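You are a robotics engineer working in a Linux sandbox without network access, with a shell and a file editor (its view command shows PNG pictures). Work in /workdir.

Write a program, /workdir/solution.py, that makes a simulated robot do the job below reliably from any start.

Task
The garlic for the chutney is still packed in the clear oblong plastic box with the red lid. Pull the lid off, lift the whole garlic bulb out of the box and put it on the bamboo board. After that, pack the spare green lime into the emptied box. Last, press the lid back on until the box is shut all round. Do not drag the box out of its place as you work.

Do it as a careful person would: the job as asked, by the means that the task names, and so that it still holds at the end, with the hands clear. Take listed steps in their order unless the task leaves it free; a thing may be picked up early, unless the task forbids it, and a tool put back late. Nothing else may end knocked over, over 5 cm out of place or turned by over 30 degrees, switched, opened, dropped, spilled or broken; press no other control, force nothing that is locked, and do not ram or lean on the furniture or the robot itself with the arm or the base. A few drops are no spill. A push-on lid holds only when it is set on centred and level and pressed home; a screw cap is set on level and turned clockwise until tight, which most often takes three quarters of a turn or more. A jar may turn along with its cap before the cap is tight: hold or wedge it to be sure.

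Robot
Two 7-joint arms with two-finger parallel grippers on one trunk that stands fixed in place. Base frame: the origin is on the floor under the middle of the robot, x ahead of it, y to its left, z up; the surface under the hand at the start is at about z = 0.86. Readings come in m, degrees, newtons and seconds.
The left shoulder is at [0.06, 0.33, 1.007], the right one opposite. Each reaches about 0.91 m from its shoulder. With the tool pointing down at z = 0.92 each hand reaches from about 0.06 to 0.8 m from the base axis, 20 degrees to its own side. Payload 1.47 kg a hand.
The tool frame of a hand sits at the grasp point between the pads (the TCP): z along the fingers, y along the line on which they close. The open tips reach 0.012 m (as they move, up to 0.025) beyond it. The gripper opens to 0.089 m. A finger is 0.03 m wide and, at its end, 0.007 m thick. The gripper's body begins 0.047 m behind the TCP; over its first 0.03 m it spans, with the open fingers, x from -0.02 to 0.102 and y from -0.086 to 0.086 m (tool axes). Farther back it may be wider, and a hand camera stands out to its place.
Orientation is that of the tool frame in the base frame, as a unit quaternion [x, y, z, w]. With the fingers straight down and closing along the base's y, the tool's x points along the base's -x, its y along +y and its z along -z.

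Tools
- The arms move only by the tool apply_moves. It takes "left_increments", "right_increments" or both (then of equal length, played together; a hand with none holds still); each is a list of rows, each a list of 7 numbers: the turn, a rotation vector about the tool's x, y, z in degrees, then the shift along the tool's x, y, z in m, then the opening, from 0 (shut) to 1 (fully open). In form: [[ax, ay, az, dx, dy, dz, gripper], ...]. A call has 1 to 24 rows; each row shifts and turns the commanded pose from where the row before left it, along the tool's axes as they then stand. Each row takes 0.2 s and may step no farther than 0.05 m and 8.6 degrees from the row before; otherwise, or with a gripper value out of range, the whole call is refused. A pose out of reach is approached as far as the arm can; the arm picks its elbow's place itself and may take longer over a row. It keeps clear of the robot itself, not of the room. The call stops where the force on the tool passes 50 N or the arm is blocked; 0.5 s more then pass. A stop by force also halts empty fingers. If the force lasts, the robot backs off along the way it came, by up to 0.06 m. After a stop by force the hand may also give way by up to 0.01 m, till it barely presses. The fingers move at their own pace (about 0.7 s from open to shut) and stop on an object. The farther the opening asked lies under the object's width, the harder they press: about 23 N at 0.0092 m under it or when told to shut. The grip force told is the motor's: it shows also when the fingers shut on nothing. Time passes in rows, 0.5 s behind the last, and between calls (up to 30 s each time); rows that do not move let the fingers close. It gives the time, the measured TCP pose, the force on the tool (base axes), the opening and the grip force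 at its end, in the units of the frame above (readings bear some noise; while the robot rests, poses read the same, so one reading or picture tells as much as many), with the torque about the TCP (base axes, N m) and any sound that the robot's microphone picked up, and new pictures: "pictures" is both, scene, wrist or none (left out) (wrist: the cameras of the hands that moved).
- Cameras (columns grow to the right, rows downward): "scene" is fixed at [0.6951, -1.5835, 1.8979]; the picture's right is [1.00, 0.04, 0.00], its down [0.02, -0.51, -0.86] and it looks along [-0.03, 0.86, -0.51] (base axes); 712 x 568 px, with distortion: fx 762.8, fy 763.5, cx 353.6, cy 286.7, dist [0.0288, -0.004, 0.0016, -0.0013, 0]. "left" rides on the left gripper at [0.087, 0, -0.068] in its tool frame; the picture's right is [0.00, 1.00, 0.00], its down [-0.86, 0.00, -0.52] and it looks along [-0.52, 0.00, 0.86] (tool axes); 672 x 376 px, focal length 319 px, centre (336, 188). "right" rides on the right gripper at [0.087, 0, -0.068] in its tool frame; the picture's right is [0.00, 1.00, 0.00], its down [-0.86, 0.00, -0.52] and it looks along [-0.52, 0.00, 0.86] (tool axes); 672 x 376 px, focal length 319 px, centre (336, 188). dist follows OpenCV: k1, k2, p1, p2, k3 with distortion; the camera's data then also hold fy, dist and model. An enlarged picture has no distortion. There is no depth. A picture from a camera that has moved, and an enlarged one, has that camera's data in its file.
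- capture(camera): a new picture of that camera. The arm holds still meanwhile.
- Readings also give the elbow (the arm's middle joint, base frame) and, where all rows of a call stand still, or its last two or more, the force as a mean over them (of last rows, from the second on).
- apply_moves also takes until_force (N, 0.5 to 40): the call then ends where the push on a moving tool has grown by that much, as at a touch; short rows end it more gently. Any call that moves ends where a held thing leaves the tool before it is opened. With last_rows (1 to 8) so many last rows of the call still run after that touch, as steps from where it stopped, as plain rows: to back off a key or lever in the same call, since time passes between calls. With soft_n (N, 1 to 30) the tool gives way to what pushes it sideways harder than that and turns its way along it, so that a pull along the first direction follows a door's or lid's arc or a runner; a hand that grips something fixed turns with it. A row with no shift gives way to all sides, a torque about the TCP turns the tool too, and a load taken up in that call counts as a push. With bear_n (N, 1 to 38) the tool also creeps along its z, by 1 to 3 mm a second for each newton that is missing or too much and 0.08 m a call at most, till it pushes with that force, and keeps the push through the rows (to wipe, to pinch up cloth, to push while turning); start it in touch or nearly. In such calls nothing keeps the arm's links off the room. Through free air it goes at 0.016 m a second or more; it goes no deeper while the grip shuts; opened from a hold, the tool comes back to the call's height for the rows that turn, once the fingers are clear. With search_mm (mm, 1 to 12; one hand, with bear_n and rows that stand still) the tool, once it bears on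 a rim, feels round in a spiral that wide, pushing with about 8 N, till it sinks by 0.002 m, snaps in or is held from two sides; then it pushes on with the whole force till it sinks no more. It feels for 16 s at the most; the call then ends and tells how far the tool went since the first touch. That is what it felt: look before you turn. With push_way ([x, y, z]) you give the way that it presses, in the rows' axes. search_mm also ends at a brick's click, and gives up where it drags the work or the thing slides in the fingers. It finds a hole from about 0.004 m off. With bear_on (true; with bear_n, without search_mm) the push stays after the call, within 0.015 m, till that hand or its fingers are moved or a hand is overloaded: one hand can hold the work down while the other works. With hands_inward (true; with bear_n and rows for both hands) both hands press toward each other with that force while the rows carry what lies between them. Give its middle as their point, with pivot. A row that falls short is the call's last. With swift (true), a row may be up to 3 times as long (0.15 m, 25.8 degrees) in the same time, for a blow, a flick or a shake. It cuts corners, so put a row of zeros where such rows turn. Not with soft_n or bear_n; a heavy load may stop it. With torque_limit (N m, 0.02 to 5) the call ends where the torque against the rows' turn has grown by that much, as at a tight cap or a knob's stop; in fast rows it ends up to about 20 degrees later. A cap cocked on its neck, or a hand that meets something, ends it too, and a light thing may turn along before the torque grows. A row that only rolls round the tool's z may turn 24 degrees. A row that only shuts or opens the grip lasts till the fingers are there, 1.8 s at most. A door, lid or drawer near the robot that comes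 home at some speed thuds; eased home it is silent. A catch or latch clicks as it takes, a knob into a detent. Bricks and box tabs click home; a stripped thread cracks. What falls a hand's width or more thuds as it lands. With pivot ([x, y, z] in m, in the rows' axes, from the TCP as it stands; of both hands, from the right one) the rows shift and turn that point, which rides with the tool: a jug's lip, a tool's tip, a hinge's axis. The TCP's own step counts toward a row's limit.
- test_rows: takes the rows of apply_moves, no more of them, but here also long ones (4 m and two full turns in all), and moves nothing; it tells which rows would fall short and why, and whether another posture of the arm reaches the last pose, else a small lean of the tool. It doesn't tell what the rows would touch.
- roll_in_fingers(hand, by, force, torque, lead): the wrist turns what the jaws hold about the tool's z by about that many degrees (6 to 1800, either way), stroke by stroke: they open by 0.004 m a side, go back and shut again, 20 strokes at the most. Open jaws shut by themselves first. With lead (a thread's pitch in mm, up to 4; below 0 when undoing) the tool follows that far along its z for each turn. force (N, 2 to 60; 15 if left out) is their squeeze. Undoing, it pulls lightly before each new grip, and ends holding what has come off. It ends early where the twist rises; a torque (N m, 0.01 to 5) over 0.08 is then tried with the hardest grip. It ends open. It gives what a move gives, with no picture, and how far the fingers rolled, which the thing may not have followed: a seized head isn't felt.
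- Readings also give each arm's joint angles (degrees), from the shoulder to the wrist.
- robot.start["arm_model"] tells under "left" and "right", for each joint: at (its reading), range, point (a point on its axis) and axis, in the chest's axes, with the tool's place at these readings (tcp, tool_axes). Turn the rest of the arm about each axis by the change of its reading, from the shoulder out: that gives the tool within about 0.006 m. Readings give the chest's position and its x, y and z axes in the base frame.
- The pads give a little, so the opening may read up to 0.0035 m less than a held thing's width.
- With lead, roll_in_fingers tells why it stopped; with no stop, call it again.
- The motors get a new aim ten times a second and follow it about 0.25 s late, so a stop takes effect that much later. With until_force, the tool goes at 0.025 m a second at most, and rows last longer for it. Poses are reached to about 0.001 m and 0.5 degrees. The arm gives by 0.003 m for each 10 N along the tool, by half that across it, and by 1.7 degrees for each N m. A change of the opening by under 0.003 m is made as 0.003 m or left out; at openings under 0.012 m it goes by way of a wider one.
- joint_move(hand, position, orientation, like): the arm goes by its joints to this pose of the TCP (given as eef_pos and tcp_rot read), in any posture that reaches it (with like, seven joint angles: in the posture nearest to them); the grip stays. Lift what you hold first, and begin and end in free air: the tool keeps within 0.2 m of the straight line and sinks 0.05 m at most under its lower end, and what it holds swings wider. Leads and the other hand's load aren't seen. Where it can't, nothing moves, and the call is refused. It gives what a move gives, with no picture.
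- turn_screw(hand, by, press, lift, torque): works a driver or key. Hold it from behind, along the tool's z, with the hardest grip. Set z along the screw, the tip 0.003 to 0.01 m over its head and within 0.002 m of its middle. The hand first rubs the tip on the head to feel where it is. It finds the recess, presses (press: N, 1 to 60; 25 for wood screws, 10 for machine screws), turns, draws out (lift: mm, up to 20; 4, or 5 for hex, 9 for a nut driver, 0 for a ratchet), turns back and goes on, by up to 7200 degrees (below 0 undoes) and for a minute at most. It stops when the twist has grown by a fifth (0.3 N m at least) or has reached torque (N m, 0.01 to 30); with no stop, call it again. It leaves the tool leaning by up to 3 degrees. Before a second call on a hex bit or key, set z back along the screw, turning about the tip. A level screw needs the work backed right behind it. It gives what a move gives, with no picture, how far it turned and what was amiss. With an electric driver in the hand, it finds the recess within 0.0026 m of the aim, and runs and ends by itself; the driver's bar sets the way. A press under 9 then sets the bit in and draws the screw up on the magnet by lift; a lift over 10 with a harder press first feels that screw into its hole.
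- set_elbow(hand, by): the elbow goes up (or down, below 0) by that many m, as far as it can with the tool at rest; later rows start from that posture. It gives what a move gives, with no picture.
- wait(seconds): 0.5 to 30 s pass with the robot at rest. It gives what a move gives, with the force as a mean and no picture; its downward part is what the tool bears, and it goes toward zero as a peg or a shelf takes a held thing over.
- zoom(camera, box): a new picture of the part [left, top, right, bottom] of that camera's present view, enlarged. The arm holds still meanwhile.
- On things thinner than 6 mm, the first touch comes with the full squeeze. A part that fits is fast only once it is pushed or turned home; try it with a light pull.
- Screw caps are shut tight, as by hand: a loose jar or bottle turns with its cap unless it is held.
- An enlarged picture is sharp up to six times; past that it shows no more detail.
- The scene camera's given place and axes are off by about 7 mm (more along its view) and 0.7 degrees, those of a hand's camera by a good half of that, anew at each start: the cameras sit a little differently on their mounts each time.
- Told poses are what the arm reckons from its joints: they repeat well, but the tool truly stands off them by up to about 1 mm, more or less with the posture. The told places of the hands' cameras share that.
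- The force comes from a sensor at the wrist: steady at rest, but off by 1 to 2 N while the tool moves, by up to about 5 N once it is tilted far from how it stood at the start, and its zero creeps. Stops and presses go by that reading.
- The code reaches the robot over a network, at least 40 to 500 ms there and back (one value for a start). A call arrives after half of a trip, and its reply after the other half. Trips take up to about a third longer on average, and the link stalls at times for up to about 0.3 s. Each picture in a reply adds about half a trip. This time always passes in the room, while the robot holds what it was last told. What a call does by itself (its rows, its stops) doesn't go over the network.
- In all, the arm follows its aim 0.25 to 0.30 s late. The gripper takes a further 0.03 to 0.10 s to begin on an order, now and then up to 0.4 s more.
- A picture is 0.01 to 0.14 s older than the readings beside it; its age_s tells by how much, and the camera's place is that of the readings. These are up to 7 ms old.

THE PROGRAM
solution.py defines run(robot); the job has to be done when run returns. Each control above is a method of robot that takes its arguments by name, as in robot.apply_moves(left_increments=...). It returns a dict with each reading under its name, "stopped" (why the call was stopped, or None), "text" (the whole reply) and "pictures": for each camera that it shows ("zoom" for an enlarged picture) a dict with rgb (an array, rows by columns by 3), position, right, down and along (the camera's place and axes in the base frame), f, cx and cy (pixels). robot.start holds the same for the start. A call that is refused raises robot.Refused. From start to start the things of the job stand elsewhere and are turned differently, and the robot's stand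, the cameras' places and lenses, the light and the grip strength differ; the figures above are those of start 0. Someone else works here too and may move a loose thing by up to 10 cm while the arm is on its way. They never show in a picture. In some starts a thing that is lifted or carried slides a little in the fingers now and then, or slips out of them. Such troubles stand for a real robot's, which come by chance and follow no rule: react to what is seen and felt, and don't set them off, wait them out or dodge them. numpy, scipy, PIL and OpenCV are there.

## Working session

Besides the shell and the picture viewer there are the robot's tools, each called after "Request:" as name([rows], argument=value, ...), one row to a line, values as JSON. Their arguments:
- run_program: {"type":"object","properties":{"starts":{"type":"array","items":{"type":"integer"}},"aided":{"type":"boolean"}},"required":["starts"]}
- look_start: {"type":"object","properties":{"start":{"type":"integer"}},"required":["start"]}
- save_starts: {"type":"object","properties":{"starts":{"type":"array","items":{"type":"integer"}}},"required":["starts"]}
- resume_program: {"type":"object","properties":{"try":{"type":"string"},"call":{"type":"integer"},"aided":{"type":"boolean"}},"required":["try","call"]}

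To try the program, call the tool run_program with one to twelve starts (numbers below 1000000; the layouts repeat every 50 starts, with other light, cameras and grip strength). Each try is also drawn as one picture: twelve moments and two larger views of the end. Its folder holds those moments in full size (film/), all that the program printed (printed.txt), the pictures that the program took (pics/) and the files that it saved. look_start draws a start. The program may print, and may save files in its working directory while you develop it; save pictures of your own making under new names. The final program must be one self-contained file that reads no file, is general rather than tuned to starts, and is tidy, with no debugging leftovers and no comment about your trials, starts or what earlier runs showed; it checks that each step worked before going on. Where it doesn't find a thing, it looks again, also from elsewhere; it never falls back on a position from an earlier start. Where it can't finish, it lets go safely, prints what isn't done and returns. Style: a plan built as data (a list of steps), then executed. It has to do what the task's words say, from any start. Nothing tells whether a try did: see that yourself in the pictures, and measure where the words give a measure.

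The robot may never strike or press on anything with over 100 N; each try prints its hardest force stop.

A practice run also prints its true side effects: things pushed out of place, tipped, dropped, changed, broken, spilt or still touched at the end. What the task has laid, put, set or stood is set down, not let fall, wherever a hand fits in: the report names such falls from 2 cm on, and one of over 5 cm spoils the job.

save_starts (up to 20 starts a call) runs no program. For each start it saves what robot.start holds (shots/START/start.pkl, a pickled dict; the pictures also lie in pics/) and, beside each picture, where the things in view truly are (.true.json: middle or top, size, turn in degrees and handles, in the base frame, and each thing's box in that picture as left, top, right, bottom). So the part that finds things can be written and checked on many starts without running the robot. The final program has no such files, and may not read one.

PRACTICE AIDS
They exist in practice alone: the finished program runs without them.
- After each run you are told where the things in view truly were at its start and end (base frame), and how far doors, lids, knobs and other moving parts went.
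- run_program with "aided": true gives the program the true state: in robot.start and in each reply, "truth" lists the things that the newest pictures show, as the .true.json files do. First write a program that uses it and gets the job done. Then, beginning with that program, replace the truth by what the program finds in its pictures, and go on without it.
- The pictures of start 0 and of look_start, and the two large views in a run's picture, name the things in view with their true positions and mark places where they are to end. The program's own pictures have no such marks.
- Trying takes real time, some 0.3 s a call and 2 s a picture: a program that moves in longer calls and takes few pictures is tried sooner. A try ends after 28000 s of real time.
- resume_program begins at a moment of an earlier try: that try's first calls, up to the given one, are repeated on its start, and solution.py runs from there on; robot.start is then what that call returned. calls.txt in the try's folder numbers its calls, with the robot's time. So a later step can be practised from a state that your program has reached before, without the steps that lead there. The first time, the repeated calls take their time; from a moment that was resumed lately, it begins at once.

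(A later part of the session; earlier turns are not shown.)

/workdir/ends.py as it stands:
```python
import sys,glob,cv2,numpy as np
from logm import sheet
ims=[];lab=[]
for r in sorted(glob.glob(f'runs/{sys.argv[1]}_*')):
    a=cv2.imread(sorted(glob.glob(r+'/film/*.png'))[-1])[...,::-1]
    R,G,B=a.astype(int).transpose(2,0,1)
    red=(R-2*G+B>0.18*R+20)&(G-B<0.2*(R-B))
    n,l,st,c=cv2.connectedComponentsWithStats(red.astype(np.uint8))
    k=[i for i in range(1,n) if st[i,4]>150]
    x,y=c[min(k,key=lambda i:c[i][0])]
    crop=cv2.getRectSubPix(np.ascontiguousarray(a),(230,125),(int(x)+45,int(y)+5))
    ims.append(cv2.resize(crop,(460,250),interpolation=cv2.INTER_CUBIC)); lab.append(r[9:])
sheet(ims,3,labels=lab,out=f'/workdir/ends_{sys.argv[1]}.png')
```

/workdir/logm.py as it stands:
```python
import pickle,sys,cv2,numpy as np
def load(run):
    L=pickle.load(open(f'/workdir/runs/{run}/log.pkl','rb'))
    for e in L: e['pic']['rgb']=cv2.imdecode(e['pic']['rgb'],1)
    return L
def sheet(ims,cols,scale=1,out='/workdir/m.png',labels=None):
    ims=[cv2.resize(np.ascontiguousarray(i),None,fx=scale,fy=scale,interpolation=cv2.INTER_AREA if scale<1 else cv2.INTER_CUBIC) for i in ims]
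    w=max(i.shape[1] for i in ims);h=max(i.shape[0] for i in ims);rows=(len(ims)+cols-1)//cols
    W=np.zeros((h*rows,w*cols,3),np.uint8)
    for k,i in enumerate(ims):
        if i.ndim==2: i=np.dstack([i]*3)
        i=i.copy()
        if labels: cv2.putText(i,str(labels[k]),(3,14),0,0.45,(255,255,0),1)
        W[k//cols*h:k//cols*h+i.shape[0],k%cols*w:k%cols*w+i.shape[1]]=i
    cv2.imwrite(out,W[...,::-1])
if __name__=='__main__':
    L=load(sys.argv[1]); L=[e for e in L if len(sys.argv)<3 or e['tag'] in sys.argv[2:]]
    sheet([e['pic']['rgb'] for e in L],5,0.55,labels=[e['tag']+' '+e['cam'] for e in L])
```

View /workdir/ends_028.png

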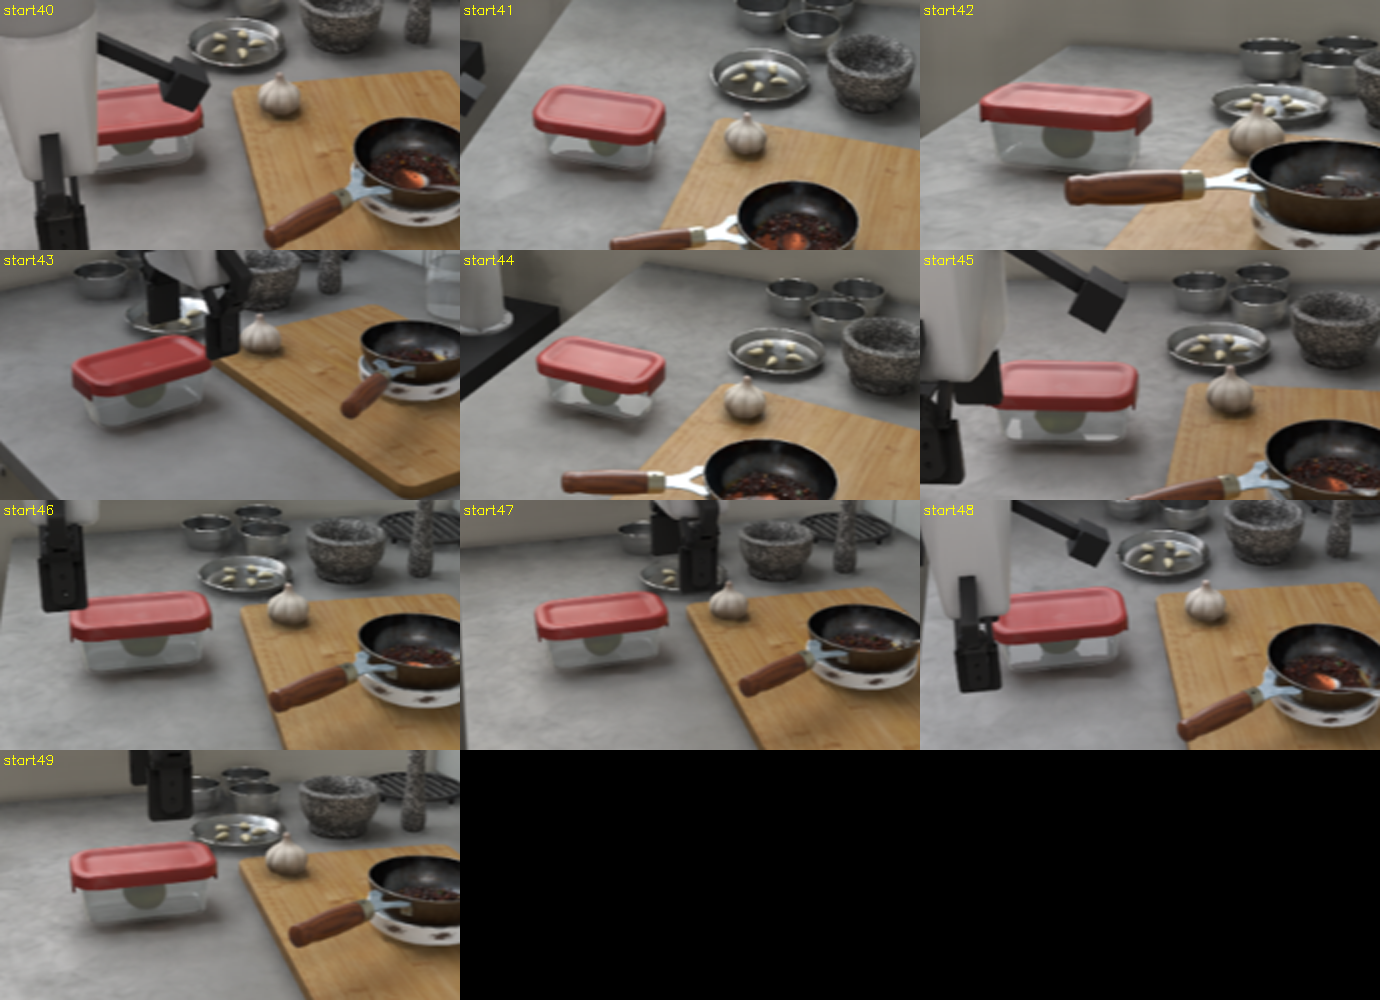

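View /workdir/m.png

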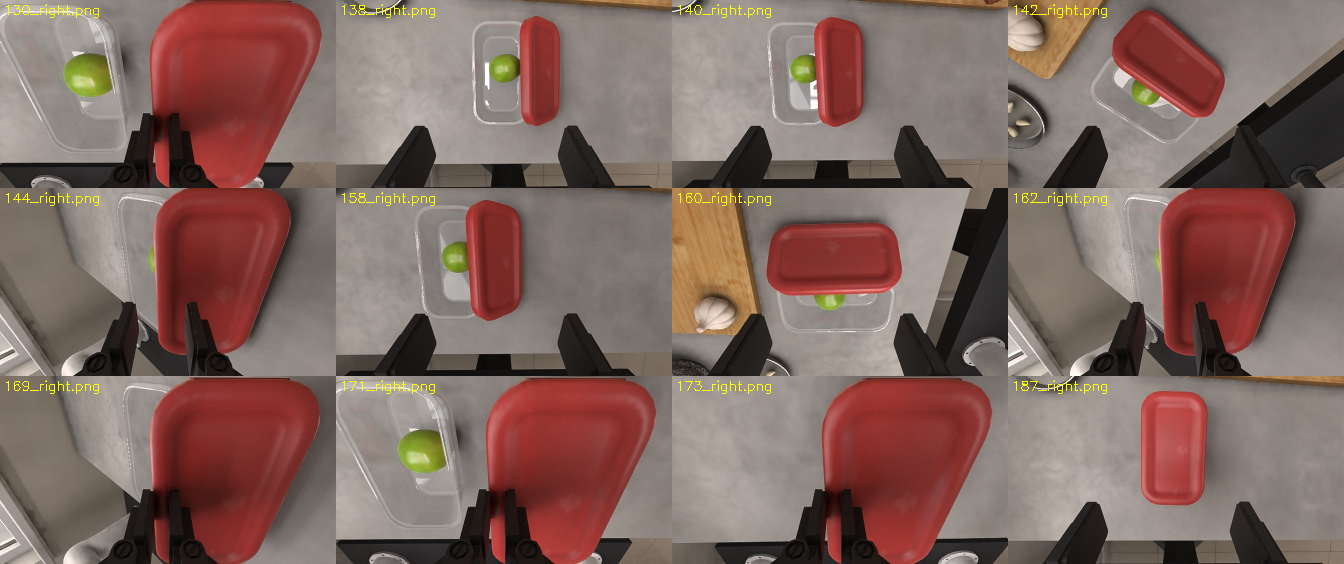

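Request:
run_program(starts=[2322,4173,6624,8875,13126,24677,35728,46879,57945,69095])

```text
start 2322: the program ran to its end; ended at 282 s after 130 calls; force stops 0; side effects: none; picture: runs/029_start2322/film.png
truly, at the start (base frame, m): food box middle [0.48, 0.03, 0.89], turned 0.0 degrees; garlic bulb middle [0.479, 0.029, 0.89], turned -90.0 degrees; bamboo board middle [0.763, -0.115, 0.869], turned -94.0 degrees; lime middle [0.493, 0.507, 0.884]; food box top [0.48, 0.03, 0.864], turned 0.0 degrees; lid middle [0.48, 0.03, 0.919], turned 0.0 degrees; tempering pan middle [0.712, -0.169, 0.917], turned -90.0 degrees
truly, at the end (base frame, m): food box middle [0.483, 0.026, 0.89], turned -1.0 degrees; garlic bulb middle [0.673, 0.06, 0.904], turned 155.0 degrees; bamboo board middle [0.763, -0.115, 0.869], turned -94.0 degrees; lime middle [0.487, 0.023, 0.887]; food box top [0.483, 0.026, 0.864], turned -1.0 degrees; garlic clove middle [0.638, 0.279, 0.87], turned 126.0 degrees; garlic clove middle [0.632, 0.242, 0.87], turned -142.0 degrees; small steel plate middle [0.66, 0.255, 0.868], turned -90.0 degrees; garlic clove middle [0.675, 0.281, 0.87], turned 94.0 degrees; garlic clove middle [0.664, 0.223, 0.87], turned -90.0 degrees; garlic clove middle [0.69, 0.249, 0.87], turned 2.0 degrees; small steel bowl middle [0.63, 0.435, 0.88], turned -90.0 degrees; small steel bowl middle [0.72, 0.38, 0.88], turned -90.0 degrees; lid middle [0.483, 0.026, 0.919], turned -1.0 degrees; small steel bowl middle [0.73, 0.48, 0.88], turned -90.0 degrees; stone mortar middle [0.82, 0.25, 0.896], turned -90.0 degrees
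Done: find the box
Done: pull the lid off
Done: put the garlic on the board
Done: pack the lime into the box
Done: set the lid on the box
Done: press the lid home

start 4173: the program ran to its end; ended at 237 s after 130 calls; force stops 0; side effects: none; picture: runs/029_start4173/film.png
truly, at the start (base frame, m): food box middle [0.53, 0.03, 0.89], turned 0.0 degrees; garlic bulb middle [0.529, 0.029, 0.89], turned -90.0 degrees; bamboo board middle [0.813, -0.115, 0.869], turned -94.0 degrees; lime middle [0.504, 0.454, 0.884]; food box top [0.53, 0.03, 0.864], turned 0.0 degrees; lid middle [0.53, 0.03, 0.919], turned 0.0 degrees; garlic clove middle [0.682, 0.242, 0.87], turned -142.0 degrees
truly, at the end (base frame, m): food box middle [0.534, 0.024, 0.89], turned 0.0 degrees; garlic bulb middle [0.725, 0.059, 0.904], turned 157.0 degrees; bamboo board middle [0.813, -0.115, 0.869], turned -94.0 degrees; lime middle [0.528, 0.014, 0.888]; food box top [0.534, 0.024, 0.864], turned 0.0 degrees; garlic clove middle [0.682, 0.242, 0.87], turned -142.0 degrees; garlic clove middle [0.688, 0.279, 0.87], turned 126.0 degrees; small steel plate middle [0.71, 0.255, 0.868], turned -90.0 degrees; garlic clove middle [0.714, 0.223, 0.87], turned -90.0 degrees; garlic clove middle [0.725, 0.28, 0.87], turned 94.0 degrees; small steel bowl middle [0.68, 0.435, 0.88], turned -90.0 degrees; garlic clove middle [0.74, 0.249, 0.87], turned 2.0 degrees; lid middle [0.534, 0.024, 0.919], turned 0.0 degrees; small steel bowl middle [0.77, 0.38, 0.88], turned -90.0 degrees; small steel bowl middle [0.78, 0.48, 0.88], turned -90.0 degrees; stone mortar middle [0.87, 0.25, 0.896], turned -90.0 degrees
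truly, parts that move: top left counter drawer slides from 0 (shut) to 705 (open) mm: 0 at the start, 0 to 0 on the way, 0 at the end
Done: find the box
Done: pull the lid off
Done: put the garlic on the board
Done: pack the lime into the box
Done: set the lid on the box
Done: press the lid home

start 6624: the program ran to its end; ended at 252 s after 130 calls; force stops 0; side effects: none; picture: runs/029_start6624/film.png
truly, at the start (base frame, m): food box middle [0.58, -0.02, 0.89], turned 0.0 degrees; garlic bulb middle [0.579, -0.021, 0.89], turned -90.0 degrees; bamboo board middle [0.863, -0.165, 0.869], turned -94.0 degrees; lime middle [0.589, 0.264, 0.884]; food box top [0.58, -0.02, 0.864], turned 0.0 degrees; lid middle [0.58, -0.02, 0.919], turned 0.0 degrees
truly, at the end (base frame, m): food box middle [0.581, -0.021, 0.89], turned -1.0 degrees; garlic bulb middle [0.784, 0.006, 0.904], turned 155.0 degrees; bamboo board middle [0.863, -0.165, 0.869], turned -94.0 degrees; lime middle [0.583, -0.029, 0.889]; food box top [0.581, -0.021, 0.864], turned -1.0 degrees; small steel bowl middle [0.73, 0.385, 0.88], turned -90.0 degrees; garlic clove middle [0.738, 0.228, 0.87], turned 126.0 degrees; garlic clove middle [0.732, 0.192, 0.87], turned -142.0 degrees; small steel plate middle [0.76, 0.205, 0.868], turned -90.0 degrees; garlic clove middle [0.775, 0.23, 0.87], turned 94.0 degrees; garlic clove middle [0.764, 0.173, 0.87], turned -90.0 degrees; garlic clove middle [0.79, 0.199, 0.87], turned 2.0 degrees; lid middle [0.581, -0.021, 0.919], turned -1.0 degrees; small steel bowl middle [0.82, 0.33, 0.88], turned -90.0 degrees; small steel bowl middle [0.83, 0.43, 0.88], turned -90.0 degrees; top left counter drawer middle [0.753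, 0.189, 0.741], slid to 0.0 (shut 0.0, open 0.705)
truly, parts that move: top left counter drawer slides from 0 (shut) to 705 (open) mm: 0 at the start, 0 to 0 on the way, 0 at the end; second left counter drawer slides from 0 (shut) to 705 (open) mm: 0 at the start, 0 to 0 on the way, 0 at the end
Done: find the box
Done: pull the lid off
Done: put the garlic on the board
Done: pack the lime into the box
Done: set the lid on the box
Done: press the lid home

start 8875: the program ran to its end; ended at 298 s after 137 calls; force stops 0; side effects: none; picture: runs/029_start8875/film.png
truly, at the start (base frame, m): food box middle [0.53, -0.02, 0.89], turned 0.0 degrees; garlic bulb middle [0.529, -0.021, 0.89], turned -90.0 degrees; bamboo board middle [0.813, -0.165, 0.869], turned -94.0 degrees; lime middle [0.573, 0.216, 0.884]; food box top [0.53, -0.02, 0.864], turned 0.0 degrees; lid middle [0.53, -0.02, 0.919], turned 0.0 degrees
truly, at the end (base frame, m): food box middle [0.531, -0.023, 0.89], turned -1.0 degrees; garlic bulb middle [0.726, 0.006, 0.904], turned 152.0 degrees; bamboo board middle [0.813, -0.165, 0.869], turned -94.0 degrees; lime middle [0.532, -0.023, 0.888]; food box top [0.531, -0.023, 0.864], turned -1.0 degrees; small steel bowl middle [0.68, 0.385, 0.88], turned -90.0 degrees; garlic clove middle [0.688, 0.229, 0.87], turned 126.0 degrees; garlic clove middle [0.682, 0.192, 0.87], turned -142.0 degrees; garlic clove middle [0.725, 0.23, 0.87], turned 94.0 degrees; small steel plate middle [0.71, 0.205, 0.868], turned -90.0 degrees; garlic clove middle [0.714, 0.173, 0.87], turned -90.0 degrees; garlic clove middle [0.74, 0.199, 0.87], turned 2.0 degrees; small steel bowl middle [0.77, 0.33, 0.88], turned -90.0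 degrees; lid middle [0.531, -0.023, 0.919], turned -1.0 degrees; small steel bowl middle [0.78, 0.43, 0.88], turned -90.0 degrees; stone mortar middle [0.87, 0.2, 0.896], turned -90.0 degrees
Done: find the box
Not yet done: pull the lid off (the load slipped out of the right hand)
Done: pull the lid off
Done: put the garlic on the board
Done: pack the lime into the box
Done: set the lid on the box
Done: press the lid home

start 13126: the program ran to its end; ended at 254 s after 135 calls; force stops 0; side effects: none; picture: runs/029_start13126/film.png
truly, at the start (base frame, m): food box middle [0.53, 0.03, 0.89], turned 0.0 degrees; garlic bulb middle [0.529, 0.029, 0.89], turned -90.0 degrees; bamboo board middle [0.813, -0.115, 0.869], turned -94.0 degrees; lime middle [0.448, 0.419, 0.884]; food box top [0.53, 0.03, 0.864], turned 0.0 degrees; lid middle [0.53, 0.03, 0.919], turned 0.0 degrees; garlic clove middle [0.682, 0.242, 0.87], turned -142.0 degrees; garlic clove middle [0.688, 0.279, 0.87], turned 126.0 degrees; garlic clove middle [0.714, 0.223, 0.87], turned -90.0 degrees; small steel plate middle [0.71, 0.255, 0.868], turned -90.0 degrees; garlic clove middle [0.725, 0.28, 0.87], turned 94.0 degrees; small steel bowl middle [0.68, 0.435, 0.88], turned -90.0 degrees; garlic clove middle [0.74, 0.249, 0.87], turned 2.0 degrees
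truly, at the end (base frame, m): food box middle [0.529, 0.026, 0.89], turned -1.0 degrees; garlic bulb middle [0.723, 0.058, 0.904], turned 149.0 degrees; bamboo board middle [0.813, -0.115, 0.869], turned -94.0 degrees; lime middle [0.539, 0.022, 0.887]; food box top [0.529, 0.026, 0.864], turned -1.0 degrees; garlic clove middle [0.682, 0.242, 0.87], turned -142.0 degrees; garlic clove middle [0.688, 0.279, 0.87], turned 126.0 degrees; small steel plate middle [0.71, 0.255, 0.868], turned -90.0 degrees; garlic clove middle [0.714, 0.223, 0.87], turned -90.0 degrees; garlic clove middle [0.725, 0.28, 0.87], turned 94.0 degrees; small steel bowl middle [0.68, 0.435, 0.88], turned -90.0 degrees; garlic clove middle [0.74, 0.249, 0.87], turned 2.0 degrees; lid middle [0.529, 0.026, 0.919], turned -1.0 degrees; small steel bowl middle [0.77, 0.38, 0.88], turned -90.0 degrees; small steel bowl middle [0.78, 0.48, 0.88], turned -90.0 degrees; rock salt cup middle [0.703, -0.565, 0.882], turned -90.0 degrees
Done: find the box
Not yet done: pull the lid off (the load slipped out of the right hand)
Done: pull the lid off
Done: put the garlic on the board
Done: pack the lime into the box
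Done: set the lid on the box
Done: press the lid home

start 24677: the program ran to its end; ended at 264 s after 130 calls; force stops 0; side effects: none; picture: runs/029_start24677/film.png
truly, at the start (base frame, m): food box middle [0.48, -0.02, 0.89], turned 0.0 degrees; garlic bulb middle [0.479, -0.021, 0.89], turned -90.0 degrees; bamboo board middle [0.763, -0.165, 0.869], turned -94.0 degrees; lime middle [0.354, 0.116, 0.884]; food box top [0.48, -0.02, 0.864], turned 0.0 degrees; lid middle [0.48, -0.02, 0.919], turned 0.0 degrees; garlic clove middle [0.632, 0.192, 0.87], turned -142.0 degrees; garlic clove middle [0.638, 0.229, 0.87], turned 126.0 degrees
truly, at the end (base frame, m): food box middle [0.48, -0.023, 0.89], turned -1.0 degrees; garlic bulb middle [0.675, 0.01, 0.904], turned 153.0 degrees; bamboo board middle [0.763, -0.165, 0.869], turned -94.0 degrees; lime middle [0.48, -0.024, 0.888]; food box top [0.48, -0.023, 0.864], turned -1.0 degrees; garlic clove middle [0.638, 0.229, 0.87], turned 126.0 degrees; small steel bowl middle [0.63, 0.385, 0.88], turned -90.0 degrees; garlic clove middle [0.632, 0.192, 0.87], turned -142.0 degrees; garlic clove middle [0.675, 0.231, 0.87], turned 94.0 degrees; small steel plate middle [0.66, 0.205, 0.868], turned -90.0 degrees; garlic clove middle [0.664, 0.173, 0.87], turned -90.0 degrees; garlic clove middle [0.69, 0.199, 0.87], turned 2.0 degrees; small steel bowl middle [0.72, 0.33, 0.88], turned -90.0 degrees; small steel bowl middle [0.73, 0.43, 0.88], turned -90.0 degrees; lid middle [0.48, -0.023, 0.919], turned -1.0 degrees; stone mortar middle [0.82, 0.2, 0.896], turned -90.0 degrees
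Done: find the box
Done: pull the lid off
Done: put the garlic on the board
Done: pack the lime into the box
Done: set the lid on the box
Done: press the lid home

start 35728: the program ran to its end; ended at 226 s after 130 calls; force stops 0; side effects: none; picture: runs/029_start35728/film.png
truly, at the start (base frame, m): food box middle [0.53, 0.03, 0.89], turned 0.0 degrees; garlic bulb middle [0.529, 0.029, 0.89], turned -90.0 degrees; bamboo board middle [0.813, -0.115, 0.869], turned -94.0 degrees; lime middle [0.409, 0.255, 0.884]; food box top [0.53, 0.03, 0.864], turned 0.0 degrees; lid middle [0.53, 0.03, 0.919], turned 0.0 degrees
truly, at the end (base frame, m): food box middle [0.531, 0.027, 0.89], turned 0.0 degrees; garlic bulb middle [0.721, 0.06, 0.904], turned 157.0 degrees; bamboo board middle [0.813, -0.115, 0.869], turned -94.0 degrees; lime middle [0.531, 0.026, 0.888]; food box top [0.531, 0.027, 0.864], turned 0.0 degrees; garlic clove middle [0.682, 0.242, 0.87], turned -142.0 degrees; garlic clove middle [0.688, 0.279, 0.87], turned 126.0 degrees; small steel plate middle [0.71, 0.255, 0.868], turned -90.0 degrees; garlic clove middle [0.714, 0.223, 0.87], turned -90.0 degrees; garlic clove middle [0.725, 0.28, 0.87], turned 94.0 degrees; small steel bowl middle [0.68, 0.435, 0.88], turned -90.0 degrees; garlic clove middle [0.74, 0.249, 0.87], turned 2.0 degrees; lid middle [0.531, 0.027, 0.919], turned 0.0 degrees; small steel bowl middle [0.77, 0.38, 0.88], turned -90.0 degrees; small steel bowl middle [0.78, 0.48, 0.88], turned -90.0 degrees; rock salt cup middle [0.703, -0.565, 0.882], turned -90.0 degrees
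Done: find the box
Done: pull the lid off
Done: put the garlic on the board
Done: pack the lime into the box
Done: set the lid on the box
Done: press the lid home

start 46879: the program ran to its end; ended at 246 s after 130 calls; force stops 0; side effects: none; picture: runs/029_start46879/film.png
truly, at the start (base frame, m): food box middle [0.53, -0.02, 0.89], turned 0.0 degrees; garlic bulb middle [0.529, -0.021, 0.89], turned -90.0 degrees; bamboo board middle [0.813, -0.165, 0.869], turned -94.0 degrees; lime middle [0.379, 0.205, 0.884]; food box top [0.53, -0.02, 0.864], turned 0.0 degrees; lid middle [0.53, -0.02, 0.919], turned 0.0 degrees; garlic clove middle [0.682, 0.192, 0.87], turned -142.0 degrees; garlic clove middle [0.688, 0.229, 0.87], turned 126.0 degrees
truly, at the end (base frame, m): food box middle [0.529, -0.024, 0.89], turned -1.0 degrees; garlic bulb middle [0.726, 0.009, 0.904], turned 153.0 degrees; bamboo board middle [0.813, -0.165, 0.869], turned -94.0 degrees; lime middle [0.529, -0.025, 0.888]; food box top [0.529, -0.024, 0.864], turned -1.0 degrees; small steel bowl middle [0.68, 0.385, 0.88], turned -90.0 degrees; garlic clove middle [0.688, 0.229, 0.87], turned 126.0 degrees; garlic clove middle [0.682, 0.192, 0.87], turned -142.0 degrees; garlic clove middle [0.725, 0.23, 0.87], turned 94.0 degrees; small steel plate middle [0.71, 0.205, 0.868], turned -90.0 degrees; garlic clove middle [0.714, 0.173, 0.87], turned -90.0 degrees; garlic clove middle [0.74, 0.199, 0.87], turned 2.0 degrees; small steel bowl middle [0.77, 0.33, 0.88], turned -90.0 degrees; lid middle [0.529, -0.024, 0.919], turned -1.0 degrees; small steel bowl middle [0.78, 0.43, 0.88], turned -90.0 degrees; stone mortar middle [0.87, 0.2, 0.896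], turned -90.0 degrees
Done: find the box
Done: pull the lid off
Done: put the garlic on the board
Done: pack the lime into the box
Done: set the lid on the box
Done: press the lid home

start 57945: the program ran to its end; ended at 247 s after 130 calls; force stops 0; side effects: none; picture: runs/029_start57945/film.png
truly, at the start (base frame, m): food box middle [0.43, 0.08, 0.89], turned 0.0 degrees; garlic bulb middle [0.43, 0.079, 0.89], turned -90.0 degrees; bamboo board middle [0.713, -0.065, 0.869], turned -94.0 degrees; lime middle [0.416, 0.522, 0.884]; food box top [0.43, 0.08, 0.864], turned 0.0 degrees; lid middle [0.43, 0.08, 0.919], turned 0.0 degrees; garlic clove middle [0.582, 0.292, 0.87], turned -142.0 degrees; garlic clove middle [0.588, 0.329, 0.87], turned 126.0 degrees
truly, at the end (base frame, m): food box middle [0.432, 0.076, 0.89], turned 0.0 degrees; garlic bulb middle [0.622, 0.114, 0.904], turned 158.0 degrees; bamboo board middle [0.713, -0.065, 0.869], turned -94.0 degrees; lime middle [0.429, 0.065, 0.888]; food box top [0.432, 0.076, 0.864], turned 0.0 degrees; garlic clove middle [0.614, 0.273, 0.87], turned -90.0 degrees; small steel plate middle [0.61, 0.305, 0.868], turned -90.0 degrees; garlic clove middle [0.625, 0.331, 0.87], turned 94.0 degrees; garlic clove middle [0.64, 0.299, 0.87], turned 2.0 degrees; lid middle [0.432, 0.076, 0.919], turned 0.0 degrees; small steel bowl middle [0.67, 0.43, 0.88], turned -90.0 degrees; small steel bowl middle [0.58, 0.485, 0.88], turned -90.0 degrees; turmeric cup middle [0.642, -0.461, 0.882], turned -90.0 degrees; rock salt cup middle [0.603, -0.515, 0.882], turned -90.0 degrees; stone mortar middle [0.77, 0.3, 0.896], turned -90.0 degrees; round spice tin middle [0.66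, -0.515, 0.886], turned -90.0 degrees
Done: find the box
Done: pull the lid off
Done: put the garlic on the board
Done: pack the lime into the box
Done: set the lid on the box
Done: press the lid home

start 69095: the program ran to its end; ended at 263 s after 130 calls; force stops 0; side effects: none; picture: runs/029_start69095/film.png
truly, at the start (base frame, m): food box middle [0.43, 0.08, 0.89], turned 0.0 degrees; garlic bulb middle [0.43, 0.079, 0.89], turned -90.0 degrees; bamboo board middle [0.713, -0.065, 0.869], turned -94.0 degrees; lime middle [0.416, 0.522, 0.884]; food box top [0.43, 0.08, 0.864], turned 0.0 degrees; lid middle [0.43, 0.08, 0.919], turned 0.0 degrees; garlic clove middle [0.582, 0.292, 0.87], turned -142.0 degrees
truly, at the end (base frame, m): food box middle [0.429, 0.076, 0.89], turned -1.0 degrees; garlic bulb middle [0.623, 0.11, 0.904], turned 160.0 degrees; bamboo board middle [0.713, -0.065, 0.869], turned -94.0 degrees; lime middle [0.428, 0.066, 0.888]; food box top [0.429, 0.076, 0.864], turned -1.0 degrees; garlic clove middle [0.582, 0.292, 0.87], turned -142.0 degrees; garlic clove middle [0.588, 0.329, 0.87], turned 126.0 degrees; garlic clove middle [0.614, 0.273, 0.87], turned -90.0 degrees; small steel plate middle [0.61, 0.305, 0.868], turned -90.0 degrees; garlic clove middle [0.625, 0.331, 0.87], turned 94.0 degrees; garlic clove middle [0.64, 0.299, 0.87], turned 2.0 degrees; lid middle [0.429, 0.076, 0.919], turned -1.0 degrees; small steel bowl middle [0.67, 0.43, 0.88], turned -90.0 degrees; small steel bowl middle [0.58, 0.485, 0.88], turned -90.0 degrees; turmeric cup middle [0.642, -0.461, 0.882], turned -90.0 degrees; stone mortar middle [0.77, 0.3, 0.896], turned -90.0 degrees
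Done: find the box
Done: pull the lid off
Done: put the garlic on the board
Done: pack the lime into the box
Done: set the lid on the box
Done: press the lid home
```

```bash
cd /workdir && python ends.py 029 && cmp solution.py final_candidate.py && cmp solution.py runs/029_start2322/solution.py && echo "solution.py is the tested file"; grep -l "slipped" runs/02[789]_*/printed.txt; grep -L "Done: press the lid home" runs/02[789]_*/printed.txt
```

```text
solution.py is the tested file
runs/028_start40/printed.txt
runs/028_start41/printed.txt
runs/028_start46/printed.txt
runs/029_start13126/printed.txt
runs/029_start8875/printed.txt
```

View /workdir/ends_029.png

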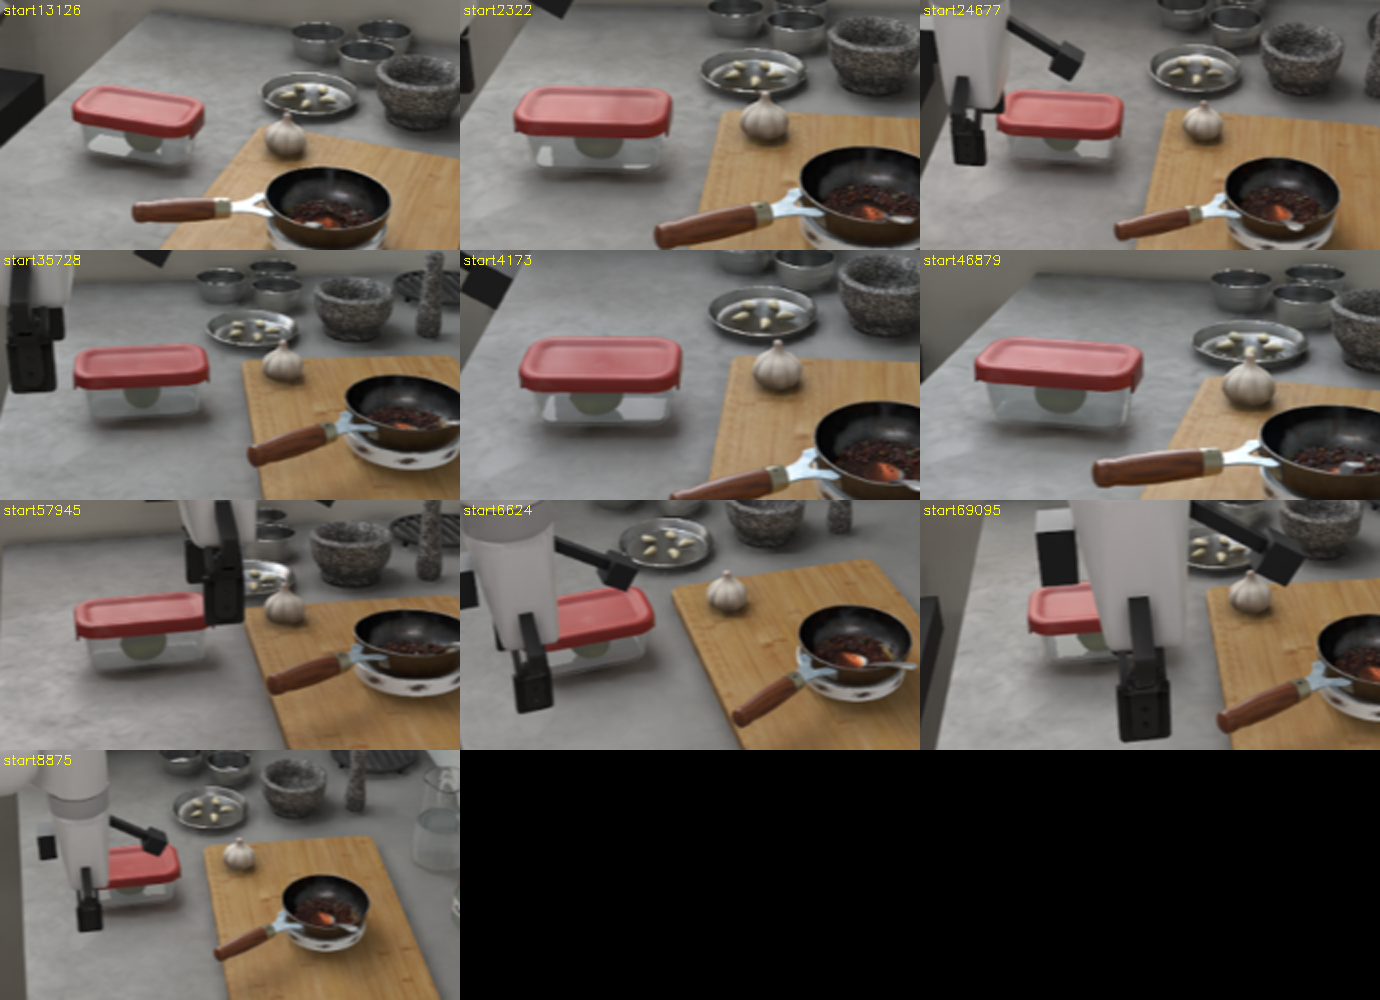

